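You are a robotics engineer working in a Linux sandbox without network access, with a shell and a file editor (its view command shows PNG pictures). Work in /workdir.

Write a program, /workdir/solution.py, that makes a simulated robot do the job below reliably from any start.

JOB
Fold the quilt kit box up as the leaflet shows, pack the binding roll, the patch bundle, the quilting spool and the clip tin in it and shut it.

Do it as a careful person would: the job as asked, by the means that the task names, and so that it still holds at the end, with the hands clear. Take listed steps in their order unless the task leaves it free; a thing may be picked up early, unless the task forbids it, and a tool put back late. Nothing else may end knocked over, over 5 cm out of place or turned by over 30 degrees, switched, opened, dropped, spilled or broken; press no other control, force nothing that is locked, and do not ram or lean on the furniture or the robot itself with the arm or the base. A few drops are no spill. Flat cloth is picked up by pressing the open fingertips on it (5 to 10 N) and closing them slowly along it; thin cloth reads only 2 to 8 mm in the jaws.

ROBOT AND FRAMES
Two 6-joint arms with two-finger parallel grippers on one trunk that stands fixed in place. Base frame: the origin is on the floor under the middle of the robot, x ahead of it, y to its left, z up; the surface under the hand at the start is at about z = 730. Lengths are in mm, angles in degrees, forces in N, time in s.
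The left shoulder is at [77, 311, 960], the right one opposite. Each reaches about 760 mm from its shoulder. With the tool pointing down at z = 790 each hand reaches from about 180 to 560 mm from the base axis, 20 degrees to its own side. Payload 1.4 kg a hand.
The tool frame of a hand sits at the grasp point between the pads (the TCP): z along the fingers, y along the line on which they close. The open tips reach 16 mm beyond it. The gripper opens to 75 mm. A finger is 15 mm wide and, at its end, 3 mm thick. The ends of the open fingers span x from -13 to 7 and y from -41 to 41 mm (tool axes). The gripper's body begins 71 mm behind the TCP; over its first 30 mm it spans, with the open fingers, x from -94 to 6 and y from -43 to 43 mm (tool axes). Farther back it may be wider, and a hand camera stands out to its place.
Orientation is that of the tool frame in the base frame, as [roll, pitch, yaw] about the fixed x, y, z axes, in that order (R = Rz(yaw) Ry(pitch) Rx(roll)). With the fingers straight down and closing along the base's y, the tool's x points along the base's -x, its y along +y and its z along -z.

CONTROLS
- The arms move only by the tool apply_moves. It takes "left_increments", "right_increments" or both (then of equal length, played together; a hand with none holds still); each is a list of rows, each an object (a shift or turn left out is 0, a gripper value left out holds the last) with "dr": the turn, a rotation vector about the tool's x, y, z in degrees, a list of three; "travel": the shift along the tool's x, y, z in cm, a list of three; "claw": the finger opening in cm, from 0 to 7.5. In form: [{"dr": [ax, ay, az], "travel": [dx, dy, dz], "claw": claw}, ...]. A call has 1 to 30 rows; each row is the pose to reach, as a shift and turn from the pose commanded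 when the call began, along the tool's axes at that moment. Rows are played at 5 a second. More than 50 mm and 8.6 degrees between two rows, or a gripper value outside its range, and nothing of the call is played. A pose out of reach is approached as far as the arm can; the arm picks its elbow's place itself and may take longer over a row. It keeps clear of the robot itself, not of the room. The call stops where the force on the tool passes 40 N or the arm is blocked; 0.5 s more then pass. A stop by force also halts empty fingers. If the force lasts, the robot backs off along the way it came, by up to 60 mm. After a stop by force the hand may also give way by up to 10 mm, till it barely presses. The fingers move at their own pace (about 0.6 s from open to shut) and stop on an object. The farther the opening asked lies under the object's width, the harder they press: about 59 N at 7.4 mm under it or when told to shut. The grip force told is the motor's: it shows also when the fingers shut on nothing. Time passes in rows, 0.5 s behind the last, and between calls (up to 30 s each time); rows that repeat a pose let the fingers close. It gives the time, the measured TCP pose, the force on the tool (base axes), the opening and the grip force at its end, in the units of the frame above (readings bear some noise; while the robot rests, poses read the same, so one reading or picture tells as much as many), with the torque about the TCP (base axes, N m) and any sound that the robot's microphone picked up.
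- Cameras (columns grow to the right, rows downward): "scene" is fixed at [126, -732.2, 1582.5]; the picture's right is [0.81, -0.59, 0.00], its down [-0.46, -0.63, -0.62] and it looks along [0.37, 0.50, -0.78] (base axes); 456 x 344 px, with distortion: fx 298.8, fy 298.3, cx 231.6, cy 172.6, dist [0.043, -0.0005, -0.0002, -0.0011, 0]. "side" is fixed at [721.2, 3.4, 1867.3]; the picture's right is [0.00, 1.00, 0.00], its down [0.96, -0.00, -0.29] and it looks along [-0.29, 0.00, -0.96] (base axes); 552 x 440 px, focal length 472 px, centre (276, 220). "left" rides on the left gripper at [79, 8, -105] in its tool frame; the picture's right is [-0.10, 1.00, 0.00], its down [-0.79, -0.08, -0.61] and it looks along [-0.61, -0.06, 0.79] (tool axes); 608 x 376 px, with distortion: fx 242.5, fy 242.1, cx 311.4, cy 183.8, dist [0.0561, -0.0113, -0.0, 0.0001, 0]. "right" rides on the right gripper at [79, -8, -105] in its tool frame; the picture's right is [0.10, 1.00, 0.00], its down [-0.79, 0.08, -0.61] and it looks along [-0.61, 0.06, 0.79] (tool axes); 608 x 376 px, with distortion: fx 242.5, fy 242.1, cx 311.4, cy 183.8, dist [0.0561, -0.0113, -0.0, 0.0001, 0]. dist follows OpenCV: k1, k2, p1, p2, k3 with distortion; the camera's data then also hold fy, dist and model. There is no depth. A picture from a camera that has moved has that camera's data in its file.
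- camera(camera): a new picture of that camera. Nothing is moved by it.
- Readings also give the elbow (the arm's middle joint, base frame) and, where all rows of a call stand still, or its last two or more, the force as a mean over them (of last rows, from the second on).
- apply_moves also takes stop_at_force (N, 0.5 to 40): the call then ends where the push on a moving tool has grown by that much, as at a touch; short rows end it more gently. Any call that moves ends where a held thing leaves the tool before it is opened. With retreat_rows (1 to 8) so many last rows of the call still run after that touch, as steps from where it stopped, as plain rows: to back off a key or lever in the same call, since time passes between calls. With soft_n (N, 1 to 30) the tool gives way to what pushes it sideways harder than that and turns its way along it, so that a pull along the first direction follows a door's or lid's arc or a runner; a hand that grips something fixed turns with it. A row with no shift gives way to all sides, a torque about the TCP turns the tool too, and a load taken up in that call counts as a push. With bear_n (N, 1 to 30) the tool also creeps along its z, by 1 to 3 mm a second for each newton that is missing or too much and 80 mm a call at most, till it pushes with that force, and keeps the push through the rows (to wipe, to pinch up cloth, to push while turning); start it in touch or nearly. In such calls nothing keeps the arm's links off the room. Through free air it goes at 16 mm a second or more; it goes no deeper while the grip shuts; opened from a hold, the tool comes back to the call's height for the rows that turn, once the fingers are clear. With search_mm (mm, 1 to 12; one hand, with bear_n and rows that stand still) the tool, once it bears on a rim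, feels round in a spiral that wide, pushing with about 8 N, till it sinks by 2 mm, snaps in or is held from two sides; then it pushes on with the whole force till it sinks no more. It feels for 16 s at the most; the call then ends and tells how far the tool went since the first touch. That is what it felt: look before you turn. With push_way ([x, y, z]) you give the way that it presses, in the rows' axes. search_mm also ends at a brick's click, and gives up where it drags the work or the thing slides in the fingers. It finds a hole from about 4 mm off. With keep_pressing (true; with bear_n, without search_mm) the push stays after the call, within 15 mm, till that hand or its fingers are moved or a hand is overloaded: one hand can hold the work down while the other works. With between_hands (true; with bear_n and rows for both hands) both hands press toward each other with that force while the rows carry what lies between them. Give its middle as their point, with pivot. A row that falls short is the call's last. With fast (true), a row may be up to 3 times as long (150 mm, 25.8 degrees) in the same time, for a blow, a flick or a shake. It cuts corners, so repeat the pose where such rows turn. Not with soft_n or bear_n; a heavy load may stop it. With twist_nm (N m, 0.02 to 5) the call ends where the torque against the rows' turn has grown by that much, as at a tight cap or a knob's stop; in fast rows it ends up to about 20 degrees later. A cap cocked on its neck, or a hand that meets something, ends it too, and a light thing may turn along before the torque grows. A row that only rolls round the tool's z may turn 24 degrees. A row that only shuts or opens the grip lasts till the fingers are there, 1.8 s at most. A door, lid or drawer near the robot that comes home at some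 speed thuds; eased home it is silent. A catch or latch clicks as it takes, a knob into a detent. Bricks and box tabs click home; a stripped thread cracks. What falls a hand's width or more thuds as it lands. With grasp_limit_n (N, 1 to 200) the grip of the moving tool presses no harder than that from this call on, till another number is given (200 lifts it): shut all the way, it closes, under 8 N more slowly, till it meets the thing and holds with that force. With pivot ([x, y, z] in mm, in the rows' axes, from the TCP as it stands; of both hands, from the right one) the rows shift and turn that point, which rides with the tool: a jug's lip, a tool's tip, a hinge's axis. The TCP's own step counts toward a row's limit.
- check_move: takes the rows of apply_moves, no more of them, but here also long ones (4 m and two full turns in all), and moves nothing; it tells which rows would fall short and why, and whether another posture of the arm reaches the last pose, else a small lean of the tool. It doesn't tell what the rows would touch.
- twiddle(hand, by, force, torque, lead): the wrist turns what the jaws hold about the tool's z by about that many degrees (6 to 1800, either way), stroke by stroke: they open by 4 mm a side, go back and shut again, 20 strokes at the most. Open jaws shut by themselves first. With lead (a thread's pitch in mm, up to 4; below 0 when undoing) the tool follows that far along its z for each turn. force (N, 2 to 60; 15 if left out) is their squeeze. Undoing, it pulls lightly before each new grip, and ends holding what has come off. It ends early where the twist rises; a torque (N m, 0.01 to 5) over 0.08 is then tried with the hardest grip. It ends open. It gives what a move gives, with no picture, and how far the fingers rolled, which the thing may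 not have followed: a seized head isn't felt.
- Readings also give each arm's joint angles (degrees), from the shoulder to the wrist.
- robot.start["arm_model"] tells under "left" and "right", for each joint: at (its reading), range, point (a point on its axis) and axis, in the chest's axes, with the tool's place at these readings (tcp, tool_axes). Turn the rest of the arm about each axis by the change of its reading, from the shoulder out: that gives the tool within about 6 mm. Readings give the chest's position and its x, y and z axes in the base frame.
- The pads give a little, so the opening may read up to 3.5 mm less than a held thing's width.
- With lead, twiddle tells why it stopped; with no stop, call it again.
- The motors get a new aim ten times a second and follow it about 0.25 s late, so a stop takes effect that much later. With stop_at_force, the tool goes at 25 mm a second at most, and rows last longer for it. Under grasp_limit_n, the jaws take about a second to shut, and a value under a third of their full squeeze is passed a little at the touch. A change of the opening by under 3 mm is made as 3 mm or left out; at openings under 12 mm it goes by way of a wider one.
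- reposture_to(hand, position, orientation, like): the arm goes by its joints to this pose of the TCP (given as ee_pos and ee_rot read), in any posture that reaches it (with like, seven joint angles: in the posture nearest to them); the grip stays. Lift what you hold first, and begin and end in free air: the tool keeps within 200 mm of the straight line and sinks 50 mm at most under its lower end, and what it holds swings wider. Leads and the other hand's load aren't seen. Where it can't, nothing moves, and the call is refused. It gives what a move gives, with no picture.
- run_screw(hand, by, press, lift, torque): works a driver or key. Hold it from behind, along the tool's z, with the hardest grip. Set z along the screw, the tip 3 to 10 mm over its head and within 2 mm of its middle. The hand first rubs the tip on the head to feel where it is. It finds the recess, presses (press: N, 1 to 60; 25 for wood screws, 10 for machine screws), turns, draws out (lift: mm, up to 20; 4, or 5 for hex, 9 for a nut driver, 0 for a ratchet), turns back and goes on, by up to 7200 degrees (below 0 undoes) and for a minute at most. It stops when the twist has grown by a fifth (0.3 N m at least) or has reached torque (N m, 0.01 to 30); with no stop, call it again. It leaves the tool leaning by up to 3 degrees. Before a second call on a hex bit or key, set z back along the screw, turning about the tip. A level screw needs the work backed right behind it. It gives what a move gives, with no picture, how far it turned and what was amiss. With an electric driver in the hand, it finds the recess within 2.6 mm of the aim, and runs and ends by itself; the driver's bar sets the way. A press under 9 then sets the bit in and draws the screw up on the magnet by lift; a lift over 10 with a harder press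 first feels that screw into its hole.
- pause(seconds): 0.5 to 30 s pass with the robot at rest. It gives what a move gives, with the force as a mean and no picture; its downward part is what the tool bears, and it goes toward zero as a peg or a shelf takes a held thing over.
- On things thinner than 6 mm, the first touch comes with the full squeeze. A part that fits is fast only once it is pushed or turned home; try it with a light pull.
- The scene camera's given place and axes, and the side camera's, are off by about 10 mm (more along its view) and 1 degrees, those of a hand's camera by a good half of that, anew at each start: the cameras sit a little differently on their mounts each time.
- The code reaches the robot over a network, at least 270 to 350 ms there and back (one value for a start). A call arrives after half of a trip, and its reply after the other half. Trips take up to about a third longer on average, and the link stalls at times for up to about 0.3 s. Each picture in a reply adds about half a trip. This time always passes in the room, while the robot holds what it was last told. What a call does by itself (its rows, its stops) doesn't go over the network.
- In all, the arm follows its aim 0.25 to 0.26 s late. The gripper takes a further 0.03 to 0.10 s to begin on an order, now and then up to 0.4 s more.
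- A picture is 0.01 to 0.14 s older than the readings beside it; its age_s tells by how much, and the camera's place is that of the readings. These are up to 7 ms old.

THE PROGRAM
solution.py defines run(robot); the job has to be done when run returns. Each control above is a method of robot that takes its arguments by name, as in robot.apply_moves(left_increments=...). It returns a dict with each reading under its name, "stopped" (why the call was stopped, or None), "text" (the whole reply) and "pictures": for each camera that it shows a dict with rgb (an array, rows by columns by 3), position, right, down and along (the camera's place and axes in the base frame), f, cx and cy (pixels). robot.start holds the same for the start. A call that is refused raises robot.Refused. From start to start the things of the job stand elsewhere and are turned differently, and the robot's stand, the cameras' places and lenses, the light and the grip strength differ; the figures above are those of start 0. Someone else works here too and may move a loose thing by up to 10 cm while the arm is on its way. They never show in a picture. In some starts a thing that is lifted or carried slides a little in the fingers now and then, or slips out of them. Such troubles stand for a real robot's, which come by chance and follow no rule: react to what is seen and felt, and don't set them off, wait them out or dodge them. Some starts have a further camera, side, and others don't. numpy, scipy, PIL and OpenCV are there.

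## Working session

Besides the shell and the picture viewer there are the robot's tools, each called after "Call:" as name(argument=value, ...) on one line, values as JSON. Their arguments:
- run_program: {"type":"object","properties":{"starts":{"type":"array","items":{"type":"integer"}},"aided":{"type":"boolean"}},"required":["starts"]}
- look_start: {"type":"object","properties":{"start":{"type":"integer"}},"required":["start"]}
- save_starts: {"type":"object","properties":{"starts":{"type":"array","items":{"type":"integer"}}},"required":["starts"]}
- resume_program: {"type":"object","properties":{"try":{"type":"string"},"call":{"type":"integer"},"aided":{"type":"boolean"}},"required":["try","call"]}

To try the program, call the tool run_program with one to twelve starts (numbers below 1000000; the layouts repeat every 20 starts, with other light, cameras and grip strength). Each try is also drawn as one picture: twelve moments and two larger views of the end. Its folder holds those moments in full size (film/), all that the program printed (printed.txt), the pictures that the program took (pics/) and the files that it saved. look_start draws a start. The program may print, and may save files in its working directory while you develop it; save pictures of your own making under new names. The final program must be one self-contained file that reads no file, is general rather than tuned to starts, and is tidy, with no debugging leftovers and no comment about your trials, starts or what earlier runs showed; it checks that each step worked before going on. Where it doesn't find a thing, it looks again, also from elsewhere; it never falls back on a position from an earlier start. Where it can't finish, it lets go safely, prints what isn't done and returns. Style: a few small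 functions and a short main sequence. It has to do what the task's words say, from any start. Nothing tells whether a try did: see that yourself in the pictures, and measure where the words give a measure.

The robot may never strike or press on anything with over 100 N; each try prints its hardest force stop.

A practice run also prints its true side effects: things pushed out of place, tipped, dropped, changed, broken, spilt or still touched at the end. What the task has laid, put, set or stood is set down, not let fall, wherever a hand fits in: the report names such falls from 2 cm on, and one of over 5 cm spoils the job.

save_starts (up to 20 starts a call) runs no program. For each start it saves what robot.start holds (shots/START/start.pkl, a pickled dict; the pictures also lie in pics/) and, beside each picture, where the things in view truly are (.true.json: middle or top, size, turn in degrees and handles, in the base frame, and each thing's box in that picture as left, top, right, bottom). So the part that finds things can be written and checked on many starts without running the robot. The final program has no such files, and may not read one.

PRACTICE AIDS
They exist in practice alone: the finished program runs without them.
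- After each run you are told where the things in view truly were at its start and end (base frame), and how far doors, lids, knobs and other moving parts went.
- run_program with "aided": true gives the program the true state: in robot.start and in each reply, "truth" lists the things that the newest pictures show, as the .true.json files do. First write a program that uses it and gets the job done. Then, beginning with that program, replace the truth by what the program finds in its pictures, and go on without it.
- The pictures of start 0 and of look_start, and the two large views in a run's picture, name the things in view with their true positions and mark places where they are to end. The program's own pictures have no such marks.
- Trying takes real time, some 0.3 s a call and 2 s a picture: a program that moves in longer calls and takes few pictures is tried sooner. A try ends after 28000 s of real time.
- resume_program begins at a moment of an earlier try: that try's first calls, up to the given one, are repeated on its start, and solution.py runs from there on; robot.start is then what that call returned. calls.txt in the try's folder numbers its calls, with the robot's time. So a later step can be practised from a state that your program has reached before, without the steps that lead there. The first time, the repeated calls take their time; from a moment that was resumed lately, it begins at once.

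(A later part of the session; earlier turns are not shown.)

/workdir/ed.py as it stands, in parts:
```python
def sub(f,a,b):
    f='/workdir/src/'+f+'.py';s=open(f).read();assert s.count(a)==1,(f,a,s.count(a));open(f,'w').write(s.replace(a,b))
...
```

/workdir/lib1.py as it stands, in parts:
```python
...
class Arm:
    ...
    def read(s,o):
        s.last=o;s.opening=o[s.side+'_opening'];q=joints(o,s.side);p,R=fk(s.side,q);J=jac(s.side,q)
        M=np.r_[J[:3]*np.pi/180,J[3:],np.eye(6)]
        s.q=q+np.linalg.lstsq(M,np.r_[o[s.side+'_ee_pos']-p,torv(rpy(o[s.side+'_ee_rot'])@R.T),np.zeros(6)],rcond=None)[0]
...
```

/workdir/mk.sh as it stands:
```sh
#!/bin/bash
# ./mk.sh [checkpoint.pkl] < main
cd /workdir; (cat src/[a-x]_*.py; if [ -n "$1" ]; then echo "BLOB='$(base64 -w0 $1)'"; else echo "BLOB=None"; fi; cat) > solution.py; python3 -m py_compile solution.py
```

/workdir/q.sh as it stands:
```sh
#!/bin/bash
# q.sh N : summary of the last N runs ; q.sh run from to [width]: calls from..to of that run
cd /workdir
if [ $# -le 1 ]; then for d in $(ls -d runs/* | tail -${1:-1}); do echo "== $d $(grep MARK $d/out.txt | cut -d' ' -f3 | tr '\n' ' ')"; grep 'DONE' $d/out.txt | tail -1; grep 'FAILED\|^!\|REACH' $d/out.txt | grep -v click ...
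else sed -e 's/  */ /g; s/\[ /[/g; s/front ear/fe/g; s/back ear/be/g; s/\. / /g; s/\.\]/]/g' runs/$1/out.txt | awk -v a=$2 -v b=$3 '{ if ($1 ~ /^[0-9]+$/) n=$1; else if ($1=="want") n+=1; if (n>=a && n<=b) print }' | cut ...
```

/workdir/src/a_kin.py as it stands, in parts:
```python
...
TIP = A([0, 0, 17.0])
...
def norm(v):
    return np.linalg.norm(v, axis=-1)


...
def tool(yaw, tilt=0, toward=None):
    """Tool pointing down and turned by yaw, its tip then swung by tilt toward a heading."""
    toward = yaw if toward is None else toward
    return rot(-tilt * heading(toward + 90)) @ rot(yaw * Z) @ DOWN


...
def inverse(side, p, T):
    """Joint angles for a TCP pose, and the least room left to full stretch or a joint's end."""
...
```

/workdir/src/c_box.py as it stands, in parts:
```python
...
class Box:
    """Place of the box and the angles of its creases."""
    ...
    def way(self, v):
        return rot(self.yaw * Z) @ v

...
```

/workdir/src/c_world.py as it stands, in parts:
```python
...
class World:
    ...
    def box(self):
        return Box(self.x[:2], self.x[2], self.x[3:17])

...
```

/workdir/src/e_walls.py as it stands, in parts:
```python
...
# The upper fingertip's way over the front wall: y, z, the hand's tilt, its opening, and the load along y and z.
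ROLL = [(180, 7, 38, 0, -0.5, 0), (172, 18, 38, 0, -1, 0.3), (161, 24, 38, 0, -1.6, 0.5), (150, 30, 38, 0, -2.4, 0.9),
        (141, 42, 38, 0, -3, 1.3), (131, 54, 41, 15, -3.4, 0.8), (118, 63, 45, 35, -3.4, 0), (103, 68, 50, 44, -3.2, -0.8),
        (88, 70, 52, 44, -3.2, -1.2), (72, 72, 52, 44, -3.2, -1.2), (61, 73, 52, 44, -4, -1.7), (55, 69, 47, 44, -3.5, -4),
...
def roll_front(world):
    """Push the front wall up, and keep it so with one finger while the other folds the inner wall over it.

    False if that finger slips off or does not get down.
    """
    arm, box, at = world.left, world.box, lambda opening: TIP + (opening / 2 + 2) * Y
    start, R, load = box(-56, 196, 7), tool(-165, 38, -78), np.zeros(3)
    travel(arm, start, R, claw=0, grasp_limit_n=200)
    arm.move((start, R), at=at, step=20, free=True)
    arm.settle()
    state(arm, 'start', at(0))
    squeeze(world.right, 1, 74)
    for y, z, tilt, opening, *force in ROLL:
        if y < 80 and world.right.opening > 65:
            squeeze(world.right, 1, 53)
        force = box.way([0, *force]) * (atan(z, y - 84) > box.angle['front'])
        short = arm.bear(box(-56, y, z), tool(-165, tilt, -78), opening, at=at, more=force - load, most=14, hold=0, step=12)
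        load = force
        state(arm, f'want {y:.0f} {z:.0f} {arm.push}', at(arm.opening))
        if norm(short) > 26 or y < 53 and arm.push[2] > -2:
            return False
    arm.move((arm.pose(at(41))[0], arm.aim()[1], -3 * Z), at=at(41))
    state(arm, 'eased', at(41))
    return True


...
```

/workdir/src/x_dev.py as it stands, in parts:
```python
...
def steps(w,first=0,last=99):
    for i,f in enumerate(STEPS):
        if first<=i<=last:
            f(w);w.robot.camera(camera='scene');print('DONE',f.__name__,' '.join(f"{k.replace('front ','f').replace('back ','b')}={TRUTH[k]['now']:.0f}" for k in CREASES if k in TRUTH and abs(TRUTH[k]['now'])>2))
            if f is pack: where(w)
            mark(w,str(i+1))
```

```bash
cd /workdir && cat src/f_lid.py src/h_main.py src/x_dev.py
```

```text
FORK = 35


def take_wall(arm, box, x, lean):
    """Grip the doubled front wall by its faces."""
    p, R = box(x, 81, 22), tool(box.yaw, lean)
    travel(arm, p, R, claw=40, grasp_limit_n=200)
    arm.move((p, R), free=True)
    arm.settle()
    arm.move((p, R, 0, 14), (p, R, 0, 0), hold=4, grasp_limit_n=22)
    arm.grip(0, 22)
    state(arm, 'wall')
    return 6.5 < arm.opening < 13


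def leave_wall(arm):
    arm.move((*arm.pose(), 0, 44))
    let_go(arm, 70)


def shift_box(world, arm, goal, x=0, lean=0):
    """Draw the box to a place by its front wall, and keep hold of it."""
    for _ in range(3):
        if take_wall(arm, world.box, x, lean):
            arm.move((goal(x, 81, 22), tool(goal.yaw, lean)), step=12, turn=2)
            arm.settle(2)
            world.loosen(to=goal)
            state(arm, 'shifted')
            return
        leave_wall(arm)
        find_again(world, arm)
    raise Failed('the box could not be taken by its front wall')


def flatten_ear(world, hand):
    """Squeeze a back ear against its side wall, so that it springs back no farther than the back wall's crease."""
    arm, box = world.right, world.box
    R, at = rot(box.way(20 * X)) @ tool(box.yaw + 90), lambda opening: TIP - hand * opening / 2 * Y
    travel(arm, box(hand * 110, -122, 24), R, at=at(55), claw=55, grasp_limit_n=200)
    arm.move((box(hand * 110, -122, 24), R), at=at, free=True)
    arm.settle()
    for x, y, opening in ((110, -90, 55), (109, -68, 50), (100, -58, 32), (96, -54, 18), (95, -54, 9)):
        arm.move((box(hand * x, y, 24), R, 0, opening), at=at, step=12)
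        state(arm, 'ear', at(arm.opening))
    arm.move(*[(box(hand * x, y, z), R, 0, 48) for x, y, z in ((106, -62, 24), (108, -100, 40), (108, -110, 80))], at=at)
    state(arm, 'ear', at(arm.opening))
    world.expect('back ear' + '-+'[hand > 0], 90)


def raise_lid(world):
    """Swing the back wall and the lid upright by a wing, which turns between the pads."""
    arm, box, at = world.right, world.box, TIP - 8 * Z

    def pose(angle, r=28):
        R, p = box.frames(back=angle, lid=0, **{'wing+': 91})['wing+']
        return p + R @ [88.9 + r, -225, 0], rot(box.way((20 - 0.5 * angle) * X)) @ tool(box.yaw + 90)

    start = max(box.angle['back'], 0)
    travel(arm, *pose(start, 78), claw=40, grasp_limit_n=200)
    arm.move(pose(start), at=at, claw=30, free=True)
    arm.settle()
    arm.grip(0, 15)
    state(arm, 'wing', at)
    for angle in np.linspace(start + 8, 96, 9):
        arm.bear(*pose(angle), at=at, most=4, hold=0)
        state(arm, f'lid {angle}', at)
    for angle in (75, 55, 40):
        arm.move(pose(angle), at=at, hold=0)
        state(arm, f'lid {angle}', at)
    arm.grip(70)
    arm.move(pose(40, r=90), at=at)
    state(arm, 'off')
    world.expect('back', 32)
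    world.expect('lid', 0, 10)


def on_lid(box, angle):
    """Place and axes of a fingertip behind the lid when that has swung by an angle."""
    R, p = box.frames(back=min(angle, 89), lid=max(angle - 89, 0))['lid']
    lean = np.interp(angle, [30, 80, 115, 135], [8, 35, 35, 25])
    slope = max(angle, 110 - lean)
    return p + R @ [0, -293, -CARD / 2] + box.way([0, 35 * cos(slope), -35 * sin(slope)]), tool(box.yaw, lean, box.yaw + 90)


def on_tuck(box, rise, bend):
    """A point on the tuck's outer face, by how the lid rises and how the tuck is bent."""
    y = -84.2 + 157.2 * cos(rise) + 31 * cos(bend - rise) + CARD / 2 * sin(bend - rise)
    return box(0, y, 51.6 + 157.2 * sin(rise) - 31 * sin(bend - rise) + CARD / 2 * cos(bend - rise))


def swing_lid(arm, box):
    """Push the lid over from behind till its wings are inside the walls."""
    start = box.angle['back'] + box.angle['lid']
    p, R = on_lid(box, start)
    travel(arm, p - box.way(30 * Y), R, 210, claw=0, grasp_limit_n=30)
    arm.move((p - box.way(30 * Y), R), free=True)
    for angle in [*np.linspace(start, 125, 7), 134, 142, 150]:
        short = arm.bear(*on_lid(box, angle), most=6, hold=0)
        state(arm, f'shut {angle:.0f} {short} {arm.push}')
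        if norm(short) > 18:
            raise Failed('the lid is stuck')


def back_up(arm, box):
    """Stand the open fingers on the table behind the box."""
    p, R = box(0, -95, 3), tool(box.yaw + 90, 30)
    arm.move((arm.pose()[0] + box.way([0, -25, 25]), arm.aim()[1]), (box(0, -135, 110), R), claw=70)
    arm.move((box(0, -125, 15), R), (p + 6 * Z, R), free=True)
    arm.settle(1.5)
    arm.move((p, R), (p, R, -14 * Z), step=4)
    state(arm, 'back')


def lead_tuck(arm, box, R):
    """Bend the tuck with one fingertip while the other keeps the lid down, and lower it behind the front wall.

    False if it lands on the wall.
    """
    at = TIP + FORK / 2 * Y
    for rise, bend, more in ((27, 78, 2.5), (27, 93, 2), (26, 102, 0.5), (25, 102, 0), (21, 102, -0.5), (17, 102, -0.5), (12, 100, 0)):
        short = arm.bear(on_tuck(box, rise, bend), R, at=at, more=box.way(-more * Y), step=8)
        state(arm, f'tuck {rise} {bend} {short} {arm.push}', at)
        if rise < 20 and short @ box.way(-Y) > 5:
            return False
    return True


def press_lid(arm, box):
    """Swing the lower finger clear of the front wall, and press the lid down flush with the upper one."""
    at, R, force = lambda opening: TIP - opening / 2 * Y, tool(box.yaw, 25, box.yaw - 90), 2
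    p = arm.pose(at(arm.opening))[0]
    arm.move((p, R, -force * Z, FORK), (p, R, -force * Z, 56), at=at, turn=4)
    state(arm, 'clear', at(56))
    for z in (70, 60, 54, 52, 52, 52):
        arm.move((A([*p[:2], TABLE + z]) + box.way(3 * Y), R, box.way([0, force / 3, -force])), at=at, step=8)
        state(arm, f'press {arm.push}', at(56))
        height = arm.pose(at(56))[0][2] - TABLE
        force = np.clip(force + (height - z) / 4, 0, 14)
        if height < 53.5:
            arm.wait(25)
            state(arm, 'down', at(56))
            return True
    return False


def rest_on_tuck(arm, box, R):
    arm.move((on_tuck(box, 31, 54), R, 0, FORK), (on_tuck(box, 27, 63), R, -1.3 * Z, FORK),
             at=lambda opening: TIP + opening / 2 * Y, step=8)
    state(arm, 'on tuck', TIP + FORK / 2 * Y)


def push_shut(world):
    """Push the lid over, lead its tuck in behind the front wall and press it down."""
    left, right, box = world.left, world.right, world.box
    R = tool(box.yaw, 48, box.yaw - 90)
    hold(left, box(0, 80, 54), R, box.way([0, -3, -20]))
    swing_lid(right, box)
    left.move(left.aim(), (box(0, 125, 85), R), hold=0)
    left.move((box(0, 120, 140), R), (on_tuck(box, 35, 54), R), at=TIP + FORK / 2 * Y, claw=FORK)
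    rest_on_tuck(left, box, R)
    back_up(right, box)
    for _ in range(4):
        if lead_tuck(left, box, R) and press_lid(left, box):
            break
        rest_on_tuck(left, box, R)
    let_go(left, 60)
    right.move(right.aim(), (box(0, -135, 30), right.aim()[1]), (box(0, -170, 150), right.aim()[1]))


def shut_lid(world):
    review(world, world.left, (-20, 130, 110), tool(world.box.yaw - 20, 40, world.box.yaw - 85))
    push_shut(world)
    park(world.left)
    for crease, angle, doubt in (('back', 88, 3), ('lid', 91, 10), ('tuck', 87, 5)):
        world.expect(crease, angle, doubt)
    review(world, world.right, (0, -100, 250), tool(60),
           [{'lid': 78}, {'lid': 55, 'tuck': 50}, {'back': 55, 'lid': 45, 'tuck': 50}, {'wing-': -15}, {'wing+': -15}])
    angle = world.box.angle
    if angle['back'] + angle['lid'] < 174 or min(angle['wing-'], angle['wing+']) < 70:
        raise Failed('the lid is not shut flush')


def make_room(world, arm):
    """Slide the blank away from the robot till the hand gets at its near side."""
    for _ in range(4):
        lack = 248 - world.box(-125, -20, 0)[0]
        if lack < 4:
            return
        p, R = world.box(20, -70, CARD), tool(80)
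        hold(arm, p, R, -8 * Z)
        for force in np.arange(2, 12):
            arm.move((p + lack * X, R, A([force, 0, -8])), step=4)
            state(arm, f'slide {force:.0f}')
            if arm.pose()[0][0] > p[0] + lack - 3:
                break
        arm.move(arm.pose())
        let_go(arm)
        world.x[:2] += lack, 0
        review(world, arm)


def fold_sides(world):
    """Find the blank, draw it to where both hands reach it, and stand its sides up."""
    arm = world.right
    travel(arm, A([300, -300, 950]), tool(0), 170)
    limit = free_limit(world)
    park(world.left)
    find_again(world, arm)
    survey(world, arm, [((-70, -30, 120), tool(75)), ((-30, 60, 110), tool(-70, 25, 10)),
                        ((-50, -70, 110), tool(10, 30, 80)), ((-30, 10, 110), tool(-30, 25, -60))])
    zero()
    make_room(world, arm)
    y = min(-220, max(world.box.centre[1], limit - 220))
    fold(world, ['side-'], raise_flap, -20, 1, Box([368, y], 0))
    fold(world, ['side+'], raise_flap, 5, -1, Box([382, y], 0))


def sweep_back_ears(world, ears):
    left, p = world.left, world.box(0, 40, CARD)
    hold(left, p, slant(left, [p], -70, 35))
    for ear in ears:
        fold_ear(world, world.right, ear, 120, 90, 15, -70 if '+' in ear else -60)
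    let_go(left)
    left.move((world.box(0, 190, 120), left.aim()[1]))


def sweep_front_ears(world, ears):
    left, right = world.left, world.right
    for ear in ears:
        hand, toward, yaw = (1, -55, None) if '+' in ear else (-1, -90, 37)
        straddle(right, world.box, hand)
        fold_ear(world, left, ear, 150, toward, 20, yaw)
        release(right, hand)
    left.move((world.box(0, 260, 130), left.aim()[1]))


def fold_ears(world):
    """Give the inner wall a first bend, so that a finger gets under it later, and turn the four ears in."""
    left, right = world.left, world.right
    lift_flap(world, right, 'inner', -25, 1, 26)
    travel(right, world.box(-20, -200, 130), tool(0))
    survey(world, left, [((-90, 190, 170), tool(-30, 10, -60)), ((-30, 170, 120), tool(30, 30, -70)),
                         ((-20, 190, 120), tool(-80, 25, -50)), ((-60, 120, 120), tool(0, 35, -90))])
    fold(world, ['back ear+', 'back ear-'], sweep_back_ears)
    fold(world, ['front ear-', 'front ear+'], sweep_front_ears)


def fold_front(world):
    """Stand the front wall up, and roll the inner wall over it till its tabs click into the floor."""
    for _ in range(4):
        straddle(world.right, world.box, 1)
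        rolled = roll_front(world)
        held = rolled and take_over(world)
        back_off(world.left)
        mark(world, 'over')
        if held and lock_front(world):
            for crease in ('front', 'top', 'inner', 'side+', 'side-', 'front ear+', 'front ear-'):
                world.expect(crease, 89.5, 0.5)
            review(world, world.right)
            return
        if not rolled:
            release(world.right, 1)
        for crease, angle in (('front', 50), ('top', 5), ('inner', 38)):
            world.expect(crease, angle, 12)
        review(world, world.right, (0, 0, 190), tool(60), [{'front': 10}, {'top': 20, 'inner': 80}])
    raise Failed('the front wall does not lock')


def fold_lid_flaps(world):
    """Draw the box toward the things, and stand the lid's wings and its tuck up."""
    arm, limit = world.right, free_limit(world)
    park(world.left)
    shift_box(world, arm, Box([np.clip(world.box.centre[0], 360, 370), min(-150, limit - 145)], 0))
    leave_wall(arm)
    for flap, along, hand in (('wing-', 0, -1), ('wing+', 0, 1), ('tuck', 20, -1)):
        fold(world, [flap], raise_flap, along, hand)


def raise_back(world, _, goal):
    left = world.left
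    shift_box(world, left, goal, -60, 15)
    left.move((*left.pose(), -8 * Z))
    travel(world.right, world.box(-60, -120, 190), tool(0), claw=75, grasp_limit_n=200)
    world.look(world.right)
    flatten_ear(world, -1)
    flatten_ear(world, 1)
    raise_lid(world)
    leave_wall(left)
    travel(left, world.box(0, 200, 130), tool(-30))


def fold_back(world):
    """Draw the box within the left hand's reach, and raise its back wall and lid."""
    goal = Box([np.clip(world.box.centre[0], 355, 370), min(-115, free_limit(world) - 100)], 0)
    fold(world, ['back'], raise_back, goal)
    park(world.right)


STEPS = (fold_sides, fold_ears, fold_front, fold_lid_flaps, fold_back, pack, shut_lid)


import pickle,base64
np.set_printoptions(precision=1,suppress=True,linewidth=170)
LOG=[];TRUTH={}
NAMES={'front wall':'front','wall top':'top','inner wall':'inner','back wall':'back','lid':'lid','lid flap':'tuck'}
for a_,b_ in (('right','-'),('left','+')): NAMES.update({a_+' side':'side'+b_,a_+' front ear':'front ear'+b_,a_+' back ear':'back ear'+b_,a_+' lid wing':'wing'+b_})
def take(o):
    for t in o.get('truth') or []: TRUTH[NAMES.get(t['name'][14:],t['name']) if t['name'].startswith('quilt kit box') else t['name']]=dict(t,time=o.get('clock',0))
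def note(arm,cmd):
    o=arm.reply;take(o);LOG.append(dict(side=arm.side,cmd=cmd,goal=arm.goal,o={k:v for k,v in o.items() if k!='pictures'}))
    ex=[l[:150] for l in o['text'].split('\n') if not l.startswith(('clock','left_','right_','chest','left joints','right joints','stops so far'))]
    if ex: print('!',CALLS[0],arm.side,ex)
def true_box():
    t=TRUTH['quilt kit box'];b=Box(t['centre'],t['yaw']%360-180);ys=[b.yaw]
    for k in CREASES:
        if k in TRUTH:
            e=TRUTH[k];b.angle[k]=e['now']
            if e['time']==t['time'] and k in('side+','side-','front','back','top','inner','lid','tuck'): ys.append((atan(e['axis'][1],e['axis'][0])-b.yaw+45)%90-45+b.yaw)
    b.yaw=np.mean(ys);return b
SAID={}
def angles():
    ch=[k for k in CREASES if k in TRUTH and abs(TRUTH[k]['now']-SAID.get(k,0))>1.5]
    for k in ch: SAID[k]=TRUTH[k]['now']
    return ' '.join(f"{k}={SAID[k]:.0f}" for k in ch)
W=[None];CALLS=[0];DRIFT=[None]
def drift():
    if 'quilt kit box' not in TRUTH: return ''
    b=true_box();return A([*(b.centre[:2]-W[0].x[:2]),b.yaw-W[0].x[2]])-(0 if DRIFT[0] is None else DRIFT[0])
def state(arm,msg='',at=TIP):
    b=W[0].box;Q=rot(-b.yaw*Z)
    print(CALLS[0],msg,arm.side[0],Q@(arm.pose(at)[0]-b.centre),'F',(Q@arm.reply[arm.side+'_force']).round(),'w',arm.opening,'g',round(arm.squeeze),angles(),'d',drift(),TRUTH.get('quilt kit box',{}).get('tilt') or '')
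def overlay(w,arm,pic,x,name):
    im=cv2.resize(pic.rgb.clip(0,255).astype('u1')[...,::-1],None,fx=2,fy=2,interpolation=cv2.INTER_CUBIC);e,a=w.camera(arm,pic,x)
    for u,v in pic.outline(Box(x[:2],x[2],x[3:17]),e,a,1.5)[1]: cv2.circle(im,(int(2*u+1),int(2*v+1)),2,(0,0,255),-1)
    cv2.imwrite(name,im)
def seen(w,arm,pic,r):
    if r is None: print(CALLS[0],'look',arm.side[0],'none');overlay(w,arm,pic,w.x,f'v{CALLS[0]:03d}.jpg');return
    overlay(w,arm,pic,r[0],f'v{CALLS[0]:03d}.jpg')
    off=' '.join(f"{k}={a:.0f}({TRUTH[k]['now']:.0f})" for k,a in zip(CREASES,r[0][3:17]) if k in TRUTH and abs(a-TRUTH[k]['now'])>3)
    old=w.x;w.x=r[0];d=drift();w.x=old
    print(CALLS[0],'look',arm.side[0],int(r[2]),int(r[3]),r[0][:3],'moved',r[0][:3]-old[:3],'d',d,off)
def zero():
    if 'quilt kit box' in TRUTH: DRIFT[0]=None;DRIFT[0]=drift()
def mark(w,name):
    print('MARK',name,CALLS[0]);pickle.dump(dict(x=w.x,P=w.P,g=(w.right.gain,w.left.gain),call=CALLS[0],drift=DRIFT[0],extra=getattr(w,'extra',None),arms=[(a.cmd,a.goal,a.lead,a.push) for a in (w.right,w.left)]),open(f'ck_{name}.pkl','wb'))
def load(w,blob):
    d=pickle.loads(base64.b64decode(blob));w.x,w.P=d['x'],d['P'];w.right.gain,w.left.gain=d['g'];CALLS[0]+=d['call'];DRIFT[0]=d['drift'];w.extra=d.get('extra')
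    w.right.error,w.left.error=w.x[17:34],w.x[34:51]
    for a,v in zip((w.right,w.left),d.get('arms',[])): a.cmd,a.goal,a.lead,a.push=v
class Counting:
    def __init__(s,r): s.r=r;s.start=r.start;s.Refused=r.Refused
    def __getattr__(s,k):
        def f(**kw):
            CALLS[0]+=1;o=getattr(s.r,k)(**kw);take(o);return o
        return f
def run(robot):
    import sys
    out=sys.stdout;sys.stdout=open('out.txt','w');take(robot.start)
    try:
        keep=Arm.restart
        if BLOB and 'arms' in pickle.loads(base64.b64decode(BLOB)): Arm.restart=lambda s:None
        W[0]=w=World(Counting(robot));Arm.restart=keep
        if BLOB: load(w,BLOB)
        main(w)
    except Failed as e: print('FAILED',e);print('FAILED',e,file=out)
    finally: pickle.dump(LOG,open('log.pkl','wb'));sys.stdout.close();sys.stdout=out
def watch(w,n=2,s=5):
    for i in range(n):
        w.robot.pause(seconds=s);w.robot.camera(camera='scene');print('  watch',[TRUTH[k]['now'] for k in('back','lid','tuck','wing-','wing+') if k in TRUTH],w.right.clicks)
LONG={'spool':'quilting spool','roll':'binding roll','bundle':'patch bundle','tin':'clip tin'}
def shown(things):
    o=[]
    for k,(t,m) in things.items():
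        T=TRUTH.get(LONG[k]);ref=A([*T['centre'][:2],T['foot_top_z'][0]]) if T else 0
        o.append(f"{k[0]}{(t.foot-ref).round().astype(int).tolist()} {m:.1f}".replace(', ',','))
    print(CALLS[0],'view',' '.join(o))
def where(w):
    b=true_box();print({k:(((A(TRUTH[n]['centre'])-b.centre)@rot(b.yaw*Z)).round().tolist(),TRUTH[n]['yaw'],TRUTH[n]['tilt']) for k,n in LONG.items() if n in TRUTH})
def steps(w,first=0,last=99):
    for i,f in enumerate(STEPS):
        if first<=i<=last:
            f(w);w.robot.camera(camera='scene');print('DONE',f.__name__,' '.join(f"{k.replace('front ','f').replace('back ','b')}={TRUTH[k]['now']:.0f}" for k in CREASES if k in TRUTH and abs(TRUTH[k]['now'])>2))
            if f is pack: where(w)
            mark(w,str(i+1))
```

```bash
cd /workdir && cat src/c_things.py src/g_pack.py
```

```text
# Colours as log(red / green), log(blue / green).
HUES = {'spool': (0.24, -0.8), 'roll': (0.55, 0), 'bundle': (-0.22, 0.24), 'tin': (-0.54, -0.26),
        'board': (0.19, -0.32), 'table': (-0.24, -0.13), 'grey': (0, -0.02)}
# Width, length, height, corner radius, and the heights between which the colour shows.
SIZES = {'spool': (28, 28, 34, 14, (3, 21)), 'roll': (48, 48, 30, 24, (1, 30)),
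         'bundle': (52, 53, 21, 2, (3, 21)), 'tin': (43, 61, 19, 7, (13, 19))}
BOARD = 8.0
WAYS = A([heading(a) for a in np.arange(7.5, 360, 15)])


class Thing:
    """One of the things to pack: the middle of its foot, and its turn."""

    def __init__(self, name, foot, yaw):
        self.name, self.foot, self.yaw = name, foot, yaw
        self.width, self.length, self.height, self.corner, self.band = SIZES[name]
        self.middle = foot + self.height / 2 * Z

    def outline(self):
        core = A([self.width / 2 - self.corner, self.length / 2 - self.corner, 0])
        return self.foot + (np.sign(WAYS) * core + WAYS * self.corner) @ rot(self.yaw * Z).T

    def coloured(self, eye):
        """Points that span what an eye sees of its colour. The spool's wooden end hides the far half of the thread."""
        points = self.outline()
        if self.name == 'spool':
            way = heading(atan(*(eye - self.foot)[1::-1]))
            points = points - np.minimum((points - self.foot) @ way, 0)[:, None] * way
        return np.vstack([points + z * Z for z in self.band])


class Scene:
    """A picture sorted by colour, and where it was taken from."""

    def __init__(self, picture, eye, axes):
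        self.picture, self.eye, self.axes = picture, eye, axes
        light = np.log(cv2.GaussianBlur(picture.rgb, (0, 0), 0.8) + 2)
        self.hues = norm((light[..., ::2] - light[..., 1:2])[:, :, None] - A(list(HUES.values()))).argmin(2)

    def patch(self, hue, z):
        """The pixels of a colour, and the places at a height over the work area that they show."""
        mask = cv2.morphologyEx((self.hues == list(HUES).index(hue)).astype('u1'), cv2.MORPH_OPEN, np.ones((3, 3)))
        pixels = np.argwhere(mask)[:, ::-1]
        rays = np.c_[(pixels - self.picture.middle) / self.picture.focal, np.ones(len(pixels))] @ self.axes.T
        places = self.eye + rays * (z - self.eye[2]) / np.minimum(rays[:, 2:], -1e-3)
        near = (abs(places[:, :2] - [450, 100]) < [290, 380]).all(1)
        return pixels[near], places[near]

    def find(self, name):
        """The thing of that name and how far its outline misses the picture, or None."""
        pixels, places = self.patch(name, TABLE + BOARD + np.mean(SIZES[name][4]))
        if len(pixels) < 40:
            return None
        middle = max(places[::len(places) // 40], key=lambda p: (norm(places - p) < 35).sum())
        for _ in range(3):
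            own = norm(places - middle) < SIZES[name][1]
            middle = places[own].mean(0)
        if own.sum() < 40:
            return None
        on_board = (norm(self.patch('board', TABLE + BOARD)[1] - middle) < 60).sum() > (2 if name == 'spool' else 0.6) * own.sum()
        spans = (pixels[own] @ WAYS[:, :2].T).max(0) + 1.8

        def thing(v):
            return Thing(name, A([v[0], v[1], TABLE + BOARD * on_board]), v[2])

        def misses(v):
            drawn = self.picture.pixels(thing(v).coloured(self.eye), self.eye, self.axes)
            return ((drawn @ WAYS[:, :2].T).max(0) - spans) * norm(middle - self.eye) / self.picture.focal[0]

        best = min((least_squares(misses, [*middle[:2], yaw], loss='soft_l1', max_nfev=20) for yaw in (5, 50, 95, 140)),
                   key=lambda fit: fit.cost)
        return thing(best.x), abs(best.fun).mean()


SPOTS = {'spool': (35, -30), 'roll': (-37, -32), 'bundle': (37, 30), 'tin': (-38, 29)}
LOOKOUTS = [((420, 300, 940), -90, 20), ((420, 170, 940), -90, 20), ((420, 420, 930), -75, 20),
            ((390, 150, 930), -10, 25), ((330, 30, 920), -60, 20)]


def view(world, arm):
    picture = arm.picture()
    scene = Scene(picture, *world.camera(arm, picture, world.x))
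    things = {name: found for name in SIZES for found in [scene.find(name)] if found}
    shown(things)
    return scene, things


def spot_things(world, wanted):
    """Look from one place after another till the wanted things have been seen well. Gives all that were seen."""
    best = {}
    for place, yaw, tilt in LOOKOUTS:
        travel(world.left, A(place), tool(yaw, tilt), 110, claw=75, grasp_limit_n=200)
        for name, found in view(world, world.left)[1].items():
            best[name] = min(found, best.get(name, found), key=lambda pair: pair[1])
        if all(name in best and best[name][1] < 4 for name in wanted):
            break
    return {name: thing for name, (thing, _) in best.items()}


def free_limit(world):
    """The y up to which the table is free of the things and their board."""
    for place, yaw, tilt in (((350, 150, 960), -30, 15), *LOOKOUTS):
        travel(world.left, A(place), tool(yaw, tilt), 110, claw=75, grasp_limit_n=200)
        scene, things = view(world, world.left)
        outlines = [thing.outline() for thing, miss in things.values() if miss < 5]
        if len(outlines) > 1:
            board, places = scene.patch('board', TABLE + BOARD)[1], np.vstack(outlines)
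            places = np.vstack([places, board[norm(board[:, None] - places[::4]).min(1) < 80]])
            print('limit', places[:, 1].min())
            return places[:, 1].min()
    raise Failed('the things to pack are not to be seen')


def grip_point(thing, lean):
    """The point between the fingers that is to lie in the middle of a thing."""
    return TIP - (thing.height / 2 - 4 - lean / 10) / cos(lean) * Z


def choose_grip(arm, thing, things):
    """The turn and lean of a hand that reaches a thing with its fingers clear of the others."""
    middle, options = thing.middle, []
    others = [other.outline() for other in things.values() if other.name != thing.name]
    for yaw in (thing.yaw + np.arange(90, 450, {'bundle': 90, 'tin': 180}.get(thing.name, 15)) + 180) % 360 - 180:
        for lean in (22, 31, 12, 2):
            R = tool(yaw, lean)
            room = min(arm.solve(middle - back * R[:, 2], R)[1] for back in (0, 70))
            fingers = A([middle + x * heading(yaw) + y * (thing.width / 2 + 12) * R[:, 1] for x in (-18, 14) for y in (-1, 1)])
            clear = min([20] + [norm((other[:, None] - fingers)[..., :2]).min() for other in others])
            nearest = min((middle + R @ part)[0] for part in ([100, 0, -140], [-90, 0, -100]))
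            options.append((2 * min(room - 12, 0) + min(nearest - 205, 0) + clear - abs(yaw + 60) / 30 - abs(lean - 22) / 2, yaw, lean))
    for _, yaw, lean in sorted(options, reverse=True)[:8]:
        R = tool(yaw, lean)
        if arm.reaches((arm.aim()[0] + 20 * Z, between(arm.aim()[1], R, 0.5)), (middle - 70 * R[:, 2], R), (thing.foot, R)):
            return yaw, lean
        print('no grip', yaw, lean)
    return max(options)[1:]


def approach(world, name, things):
    """Bring the open hand close over a thing, following it if it is moved. Gives the hand's turn and lean."""
    arm = world.left

    def stays():
        before, seen = things[name], view(world, arm)[1]
        things.update({key: found for key, (found, miss) in seen.items() if miss < 3 or key == name})
        return name in seen and norm(things[name].foot - before.foot) < 15

    for _ in range(5):
        R = tool(*choose_grip(arm, things[name], things))
        travel(arm, things[name].middle - 70 * R[:, 2], R, 75, claw=75, grasp_limit_n=200)
        if stays():
            thing = things[name]
            yaw, lean = choose_grip(arm, thing, things)
            R = tool(yaw, lean)
            arm.move(*[(thing.middle - back * R[:, 2], R) for back in (70, 38)], at=grip_point(thing, lean), free=True)
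            arm.settle(1.5)
            if stays():
                return yaw, lean
    return None


def pick(world, name, things):
    """Take a thing. Gives the hand's lean if it is held."""
    arm, grip = world.left, approach(world, name, things)
    if not grip:
        return None
    thing, R = things[name], tool(*grip)
    at = grip_point(thing, grip[1])
    arm.move((thing.middle - 34 * R[:, 2], R), at=at, claw=min(thing.width + 22, 73))
    if arm.move((thing.middle, R), at=at, step=12):
        state(arm, f'down {grip}', at)
        arm.grip(0, 16)
    arm.move((thing.middle + 25 * Z, R), at=at, step=12)
    state(arm, 'gripped', at)
    return grip[1] if holds(arm, thing) else None


def holds(arm, thing):
    return thing.width - 12 < arm.opening < thing.width + 9


def put(world, thing, lean):
    """Set a thing, which was taken with this lean of the hand, down on its spot in the box."""
    arm, box, at = world.left, world.box, grip_point(thing, lean)
    middle = box(*SPOTS[thing.name], CARD + thing.height / 2)
    R = slant(arm, [middle, middle + 65 * Z], box.yaw - 90, lean, box.yaw - 90, room=4)
    travel(arm, middle, R, 72 + thing.height / 2, at)
    if not holds(arm, thing):
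        return
    arm.move((middle + 14 * Z, R), at=at, step=20, free=True)
    arm.settle(1.5)
    arm.move((middle, R), (middle, R, -3 * Z), at=at, step=4)
    state(arm, 'set', at)
    arm.move((arm.pose(at)[0], R), at=at)
    arm.grip(thing.width + 14)
    let_go(arm, 80)


def inside(box, things):
    return {name for name, thing in things.items() if (abs((thing.foot - box.centre) @ rot(box.yaw * Z))[:2] < 78).all()}


def packed(world):
    """The names of the things that are seen inside the box."""
    box = world.box
    travel(world.left, box(-45, 135, 185), tool(box.yaw - 60, 20), 110, claw=75, grasp_limit_n=200)
    return inside(box, {name: thing for name, (thing, _) in view(world, world.left)[1].items()})


def pack(world):
    done = set()
    for _ in range(4):
        left = [name for name in SPOTS if name not in done]
        things = spot_things(world, left)
        for name in left:
            lean = name in things and name not in inside(world.box, things) and pick(world, name, things)
            if lean:
                put(world, things.pop(name), lean)
        done = packed(world)
        if len(done) == len(SPOTS):
            return
    raise Failed('not in the box: ' + ', '.join(name for name in SPOTS if name not in done))
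```

```bash
cd /workdir && ls runs | tail -30 | tr '\n' ' '; echo; cat main.txt; echo; tail -5 solution.py | cut -c1-200; grep MARK runs/119_start6/out.txt runs/119_start14/out.txt runs/117_start8/out.txt runs/117_start11/out.txt; cat ed.py
```

```text
111_start1 111_start11 111_start2 111_start4 111_start5 112_start5 113_start5 114_start5 115_start5 116_start0 116_start11 116_start2 116_start4 116_start5 116_start8 117_start10 117_start11 117_start17 117_start2 117_start5 117_start8 118_start8 119_start11 119_start12 119_start14 119_start19 119_start6 119_start7 119_start8 119_start9 
def main(robot):
    R,L=arms(robot,16)
    L.move((A([250,400,950.]),tool(0)))
    b=true_box()
    if not raise_flap(R,b,'side-',-20,1,Box([395,b.centre[1]],0)): return
    if not raise_flap(R,b,'side+',20,-1): return
    for k in range(3):
        c=Crease(true_box(),'inner',-25,1);pinch(R,c,14 if k else 10);tip_up(R,c,45 if k else 28)
    travel(R,true_box()(0,-60,0),tool(0));state(R,'pre')
    b=true_box();p=b(0,168,3)
    hold(L,p,leaning(L,b,p,-40));state(L,'hold')
    for ear in ('back ear-','back ear+','front ear+','front ear-'):
        fold_ear(R,true_box(),ear)
    let_go(L);state(L,'end')

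            f(w);w.robot.camera(camera='scene');print('DONE',f.__name__,' '.join(f"{k.replace('front ','f').replace('back ','b')}={TRUTH[k]['now']:.0f}" for k in CREASES if k in TRUTH and abs(TRUTH[k]
            if f is pack: where(w)
            mark(w,str(i+1))
BLOB=None
def main(w): steps(w)
runs/119_start6/out.txt:MARK 1 133
runs/119_start6/out.txt:MARK 2 277
runs/119_start6/out.txt:MARK over 306
runs/119_start6/out.txt:MARK over 337
runs/119_start6/out.txt:MARK over 369
runs/119_start6/out.txt:MARK over 402
runs/119_start14/out.txt:MARK 1 169
runs/119_start14/out.txt:MARK 2 289
runs/119_start14/out.txt:MARK over 310
runs/119_start14/out.txt:MARK over 337
runs/119_start14/out.txt:MARK over 364
runs/119_start14/out.txt:MARK over 390
runs/117_start8/out.txt:MARK 1 175
runs/117_start8/out.txt:MARK 2 292
runs/117_start8/out.txt:MARK over 321
runs/117_start8/out.txt:MARK over 365
runs/117_start11/out.txt:MARK 1 162
runs/117_start11/out.txt:MARK 2 278
runs/117_start11/out.txt:MARK over 321
runs/117_start11/out.txt:MARK over 383
def sub(f,a,b):
    f='/workdir/src/'+f+'.py';s=open(f).read();assert s.count(a)==1,(f,a,s.count(a));open(f,'w').write(s.replace(a,b))
def fn(f,name,new):
    """replace top-level function"""
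    import re
    f='/workdir/src/'+f+'.py';s=open(f).read();m=re.search(r'^def '+name+r'\(.*?(?=^\S|\Z)',s[s.index('\ndef '+name+'(')+1:].replace('def ','def ',1),re.S|re.M)
    a=s.index('\ndef '+name+'(')+1;rest=s[a:];k=re.search(r'\n(?=\S)',rest);b=a+(k.end() if k else len(rest))
    open(f,'w').write(s[:a]+(new.strip('\n')+('\n\n\n' if k else '\n') if new else '')+s[b:])
```

```bash
cd /workdir && ./q.sh 119_start6 277 308 150; ./q.sh 119_start14 289 312 150
```

```text
283 straddle r [42.3 -45.5 8.9] F [6 -1 18] w 58.5 g 20 fe+=89 d [11.4 4 0.9] 
290 start l [-54.3 195.2 7.2] F [1 -1 2] w 0.0 g 2 d [11.4 4 0.9] 
292 want 180 7 [0.3 -1.1 -1.2] l [-53.7 178.4 11.5] F [-3 5 4] w 0.0 g 2 d [11.4 4 0.9] 
293 want 172 18 [-0.7 -1.5 0.2] l [-53.2 178.1 13.5] F [1 3 -5] w 0.0 g 2 inner=31 d [11.4 4 0.9] 
294 want 161 24 [-0.5 -4.2 -1 ] l [-52.9 172.4 21.2] F [-0 8 -1] w 0.0 g 2 top=3 inner=42 d [11.4 4 0.9] 
295 want 150 30 [-0.6 -5.5 -1.5] l [-51 148.7 35.6] F [-0 7 -2] w 0.0 g 2 front=2 top=12 inner=64 d [11.4 4 0.9] 
296 want 141 42 [-1.7 -4.6 -0.1] l [-51.2 134.7 46.6] F [2 5 -4] w 0.0 g 2 front=12 inner=76 d [11.4 4 0.9] 
297 want 131 54 [-2 -3.8 0.6] l [-58.7 128.7 51.6] F [4 -1 -3] w 14.8 g 0 inner=82 d [11.4 4 0.9] 
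298 want 118 63 [-1.5 -3.8 -0.2] l [-60.8 118 60.4] F [1 2 4] w 34.4 g 0 front=16 inner=89 d [11.4 4 0.9] 
299 want 103 68 [-1.3 -3.3 -0.2] l [-61.2 106.6 59.3] F [3 3 4] w 44.1 g 0 inner=100 d [11.4 4 0.9] 
300 want 88 70 [-0 -6.1 -1.4] l [-61.8 101.4 55.5] F [-1 11 7] w 44.5 g 1 front=2 top=9 inner=112 d [11.4 3 1 ] 
302 want 72 72 [0.3 -5.5 -1.2] l [-60.2 68.4 72.9] F [-1 6 4] w 44.3 g 0 front=7 inner=136 d [11.4 3 1.5] 
303 want 61 73 [0.8 -4.7 -1.9] l [-62.6 48.8 83.9] F [-2 4 4] w 44.3 g 0 front=3 top=1 inner=74 fe-=101 d [11.4 3 1.5] 
304 want 55 69 [1 -3.2 -4.4] l [-59.1 46.4 77.3] F [1 3 -0] w 44.3 g 0 inner=70 fe-=98 d [11.4 2 1.5] 
305 want 52 62 [0 -0.9 -3.1] l [-61.7 65.2 39 ] F [-2 6 4] w 44.3 g 0 front=0 inner=63 fe-=79 d [11.4 3 1.5] 
REACH left [354.1 33.6 864.2] [36.5 4.2 133.8 6.6 65 -116.4] -2.9053234838428352
306 left up l [-29.6 255.8 133.6] F [4 -5 -1] w 44.3 g 0 inner=57 d [11.4 3 1.5] 
MARK over 306
scores [35 44 -38]
295 straddle r [45.2 -44.7 6.4] F [5 -0 18] w 55.0 g 6 fe+=90 d [6.4 3.7 0.3] 
299 start l [-55.5 196.2 6.8] F [3 -1 -3] w 0.0 g 9 d [6.4 3.7 0.3] 
301 want 180 7 [0.5 -1.3 -1.1] l [-55.6 180.4 8.9] F [-2 5 3] w 0.0 g 9 d [6.4 3.7 0.3] 
302 want 172 18 [0.1 -2.1 -0.2] l [-55.7 178.7 12.9] F [1 4 -4] w 0.0 g 9 top=2 inner=33 d [6.4 3.7 0.3] 
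303 want 161 24 [0.4 -5.1 -1.1] l [-56 176.2 16.9] F [-0 9 -2] w 0.0 g 9 inner=40 d [6.4 3.7 0.3] 
304 want 150 30 [0.9 -6.6 -2.1] l [-54.1 148.5 34.9] F [-2 6 -2] w 0.0 g 9 front=8 top=11 inner=60 d [6.4 3.7 0.3] 
305 want 141 42 [-0.6 -5.2 0.8] l [-54 138.6 39.1] F [1 7 -4] w 0.0 g 9 front=12 inner=74 d [6.4 3.7 0.3] 
306 want 131 54 [-2.1 -2.9 2.4] l [-53 123 57.4] F [5 -2 -4] w 14.6 g 0 front=16 inner=88 d [6.4 3.7 0.3] 
307 want 118 63 [-1.5 -2.7 1 ] l [-59 112 68.5] F [2 3 5] w 35.1 g 0 front=21 d [6.4 3.7 0.3] 
308 want 103 68 [-1.2 -3.2 1 ] l [-61.3 113.1 53.5] F [1 3 5] w 44.0 g 1 front=9 top=6 inner=67 d [5.4 3.7 0.3] 
309 want 88 70 [-0.6 -6.2 1.2] l [-61.5 114.5 41.8] F [-2 14 8] w 44.0 g 2 front=-0 d [5.4 2.7 0.8] 
REACH left [347.6 85.4 864.8] [24.9 -2.2 146.1 5.3 55.9 -128.6] -9.691454245824502
310 left up l [-29.3 306.9 128.4] F [-1 -2 -5] w 43.5 g 0 front=6 d [5.4 2.7 0.8] 
MARK over 310
scores [57 55 -34]
```

```bash
cd /workdir && for s in 7 9; do n=$(grep 'MARK 2' runs/119_start$s/out.txt | cut -d' ' -f3); echo == $s; ./q.sh 119_start$s $((n+8)) $((n+22)) 140; done; grep -c 'MARK over' runs/11[6-9]*/out.txt
```

```text
== 7
277 start l [-56.8 197.2 5.2] F [0 1 -5] w 0.0 g 30 d [1.9 9.7 0.7] 
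279 want 180 7 [0.1 -1.1 -0.8] l [-53.8 180.7 9.1] F [-3 5 4] w 0.0 g 30 d [0.9 9.7 0.7] 
280 want 172 18 [-0.5 -2 0 ] l [-53.5 178.7 14 ] F [0 5 -3] w 0.0 g 29 top=2 inner=34 d [0.9 9.7 0.7] 
281 want 161 24 [-0.2 -4.9 -1.3] l [-53.7 173.6 20.3] F [-1 11 1] w 0.0 g 29 inner=45 d [0.9 9.7 0.7] 
282 want 150 30 [-0.2 -6.3 -1.8] l [-52.2 149.6 34 ] F [1 7 -2] w 0.0 g 29 front=7 top=11 inner=60 d [0.9 9.7 0.7] 
283 want 141 42 [-1 -6.7 -0.5] l [-52.7 144.7 39.2] F [1 7 -4] w 0.0 g 30 front=13 inner=62 d [0.9 8.7 0.7] 
284 want 131 54 [-1.2 -6 -0.8] l [-55.7 123.9 59.4] F [5 -1 -3] w 14.4 g 0 front=35 top=12 inner=65 d [0.9 8.7 1.2] 
285 want 118 63 [-1.6 -3.7 -1.3] l [-56.6 103.6 76.3] F [3 2 4] w 34.8 g 0 front=58 top=8 inner=51 d [0.9 8.7 1.2] 
286 want 103 68 [-1.7 -2.2 -2.2] l [-56.8 94.7 76.8] F [2 2 5] w 43.8 g 0 front=60 top=9 inner=59 d [0.9 7.7 1.2] 
== 9
275 start l [-57.7 197.6 5.5] F [2 -3 -6] w 0.0 g 29 d [1.9 0.2 0 ] 
277 want 180 7 [0.6 -1.5 -1.5] l [-55.6 180.3 9.9] F [-2 6 3] w 0.0 g 30 d [1.9 0.2 0 ] 
278 want 172 18 [0.2 -2.3 -0.4] l [-55.9 178.9 12 ] F [0 3 -5] w 0.0 g 30 top=2 inner=34 d [1.9 0.2 0 ] 
279 want 161 24 [0.5 -4.8 -1.2] l [-55.6 173.1 18.3] F [-2 8 -1] w 0.0 g 29 inner=45 d [1.9 0.2 0 ] 
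280 want 150 30 [0.4 -5.8 -1.2] l [-53 148.8 33.3] F [-0 8 -3] w 0.0 g 29 front=9 top=10 inner=60 d [1.9 0.2 0 ] 
281 want 141 42 [-0.2 -6 -0 ] l [-53.8 143.3 39.6] F [1 6 -5] w 0.0 g 29 front=15 inner=61 d [1.9 0.2 0.5] 
282 want 131 54 [-0.9 -4.7 0.5] l [-54.9 124.2 57.8] F [5 -1 -4] w 14.5 g 0 front=37 inner=60 d [0.9 -0.8 0.5] 
283 want 118 63 [-0.7 -4 -1.1] l [-55.6 107.5 76.2] F [2 2 4] w 35.4 g 0 front=49 inner=55 d [0.9 -0.8 0.5] 
284 want 103 68 [-0.7 -3.5 -2.5] l [-55.3 97.3 76.5] F [1 3 5] w 44.3 g 0 front=53 inner=62 d [0.9 -0.8 0.5] 
285 want 88 70 [-0.5 -3.5 -3.3] l [-55.3 85 75.6] F [-0 7 7] w 44.4 g 0 front=60 inner=66 d [0.9 -0.8 0.5] 
runs/116_start0/out.txt:1
runs/116_start11/out.txt:0
runs/116_start2/out.txt:1
runs/116_start4/out.txt:1
runs/116_start5/out.txt:1
runs/116_start8/out.txt:1
runs/117_start10/out.txt:1
runs/117_start11/out.txt:2
runs/117_start17/out.txt:1
runs/117_start2/out.txt:1
runs/117_start5/out.txt:1
runs/117_start8/out.txt:2
runs/118_start8/out.txt:2
runs/119_start11/out.txt:0
runs/119_start12/out.txt:1
runs/119_start14/out.txt:4
runs/119_start19/out.txt:2
runs/119_start6/out.txt:4
runs/119_start7/out.txt:1
runs/119_start8/out.txt:1
runs/119_start9/out.txt:1
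```

```bash
cd /workdir && cp -r src /tmp/src_119 && cat > t.py <<'E'
import glob
exec(''.join(open(f).read() for f in sorted(glob.glob('src/[a-h]_*.py'))))
np.set_printoptions(precision=1,suppress=True,linewidth=170)
for by in (-220,-270):
  b=Box([382,by],0)
  for tilt in (38,45,50,55,60):
    for y,z in ((196,7),(150,40)):
        print(by,tilt,y,inverse('left',b(-56,y,z)-tool(-165,tilt,-78)@TIP,tool(-165,tilt,-78)))
E
python3 t.py
```

```text
-220 38 196 (array([  48.3,   33.9,  138.5,  -26.6,   72.2, -111.2]), np.float64(6.811006198588061))
-220 38 150 (array([  53.5,   30.7,  129.7,  -15.9,   75.2, -106.7]), np.float64(11.274052571602681))
-220 45 196 (array([  46.6,   37.3,  143.2,  -41. ,   68.4, -110.3]), np.float64(7.682062273854456))
-220 45 150 (array([  52.3,   32.3,  135.5,  -29.8,   72.1, -105.8]), np.float64(12.190993137062193))
-220 50 196 (array([  45.5,   41. ,  145.7,  -51.8,   65.7, -109.3]), np.float64(8.695315921360958))
-220 50 150 (array([  51.4,   34.7,  138.9,  -40.4,   69.9, -104.8]), np.float64(13.161501614762471))
-220 55 196 (array([  44.3,   45.8,  147.4,  -63.1,   63. , -107.9]), np.float64(10.079777234546))
-220 55 150 (array([  50.6,   38.2,  141.6,  -51.5,   67.8, -103.6]), np.float64(14.419517909090004))
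-220 60 196 (array([  43.3,   51.6,  148.1,  -74.6,   60.4, -106.1]), np.float64(11.871721709499042))
-220 60 150 (array([  49.8,   42.7,  143.4,  -62.8,   65.8, -102. ]), np.float64(15.980854925501205))
-270 38 196 (array([  53.9,   38. ,  128.9,  -22.4,   75.5, -106.4]), np.float64(11.61173681708118))
-270 38 150 (array([  58. ,   36.4,  118.8,  -11.4,   77.9, -103. ]), np.float64(15.033777972836631))
-270 45 196 (array([  52.7,   40.4,  134. ,  -36.5,   72.4, -105.5]), np.float64(12.52804215727518))
-270 45 150 (array([  57.1,   37.2,  125.1,  -25.3,   75.4, -102.1]), np.float64(15.911728986934307))
-270 50 196 (array([  51.9,   43.3,  136.9,  -47.1,   70.3, -104.5]), np.float64(13.492114036927134))
-270 50 150 (array([  56.5,   38.9,  128.8,  -35.6,   73.7, -101.2]), np.float64(16.786969600689503))
-270 55 196 (array([  51. ,   47.1,  138.9,  -57.9,   68.2, -103.3]), np.float64(14.737393545337738))
-270 55 150 (array([  55.9,   41.5,  131.7,  -46.1,   72. , -100.1]), np.float64(17.881008757774055))
-270 60 196 (array([  50.3,   51.8,  140.1,  -68.8,   66.2, -101.7]), np.float64(16.278501770094365))
-270 60 150 (array([ 55.3,  45. , 133.8, -56.8,  70.5, -98.8]), np.float64(19.198947481992064))
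```

```bash
cd /workdir && python3 - <<'E'
from ed import *
sub('e_walls','''ROLL = [(180, 7, 38, 0, -0.5, 0), (172, 18, 38, 0, -1, 0.3), (161, 24, 38, 0, -1.6, 0.5), (150, 30, 38, 0, -2.4, 0.9),
        (141, 42, 38, 0, -3, 1.3), (131, 54, 41, 15, -3.4, 0.8), (118, 63, 45, 35, -3.4, 0), (103, 68, 50, 44, -3.2, -0.8),''',
'''ROLL = [(179, 7, 38, 0, -0.5, 0), (173, 17, 43, 0, -1, 1), (164, 28, 48, 0, -1.3, 1.6), (153, 38, 50, 0, -1.7, 1.9),
        (141, 48, 50, 0, -2.4, 1.8), (130, 56, 50, 15, -3, 1.2), (118, 63, 50, 35, -3.4, 0), (103, 68, 50, 44, -3.2, -0.8),''')
sub('e_walls','''        load = force
''','''        load, way = force, box.way([0, -z, y - 84]) / np.hypot(z, y - 84)
        if y > 125:
            arm.push = load + way * max((arm.push - load) @ way, -0.5)
''')
E
cat > rs.sh <<'E'
#!/bin/bash
# rs.sh first last ckname run... : one build that resumes any of the runs (picks the checkpoint by arm pose)
cd /workdir; f=$1; l=$2; ck=$3; shift 3
python3 - "$ck" "$@" <<'P' > /tmp/blobs.txt
import sys,base64
print('BLOBS=',[base64.b64encode(open(f'runs/{r}/ck_{sys.argv[1]}.pkl','rb').read()).decode() for r in sys.argv[2:]])
P
(cat /tmp/blobs.txt; cat <<P
run0=run
def run(robot):
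    global BLOB
    q=np.r_[np.delete(robot.start['right_joint angles'],2),np.delete(robot.start['left_joint angles'],2)]
    BLOB=min(BLOBS,key=lambda b:norm(np.concatenate([a[1] for a in pickle.loads(base64.b64decode(b))['arms']])-q))
    print('blob',BLOBS.index(BLOB));run0(robot)
def main(w): steps(w,$f,$l)
P
) | ./mk.sh
E
chmod +x rs.sh; ./rs.sh 2 2 2 119_start6 119_start14 117_start8 117_start11
```

```text
(no output)
```

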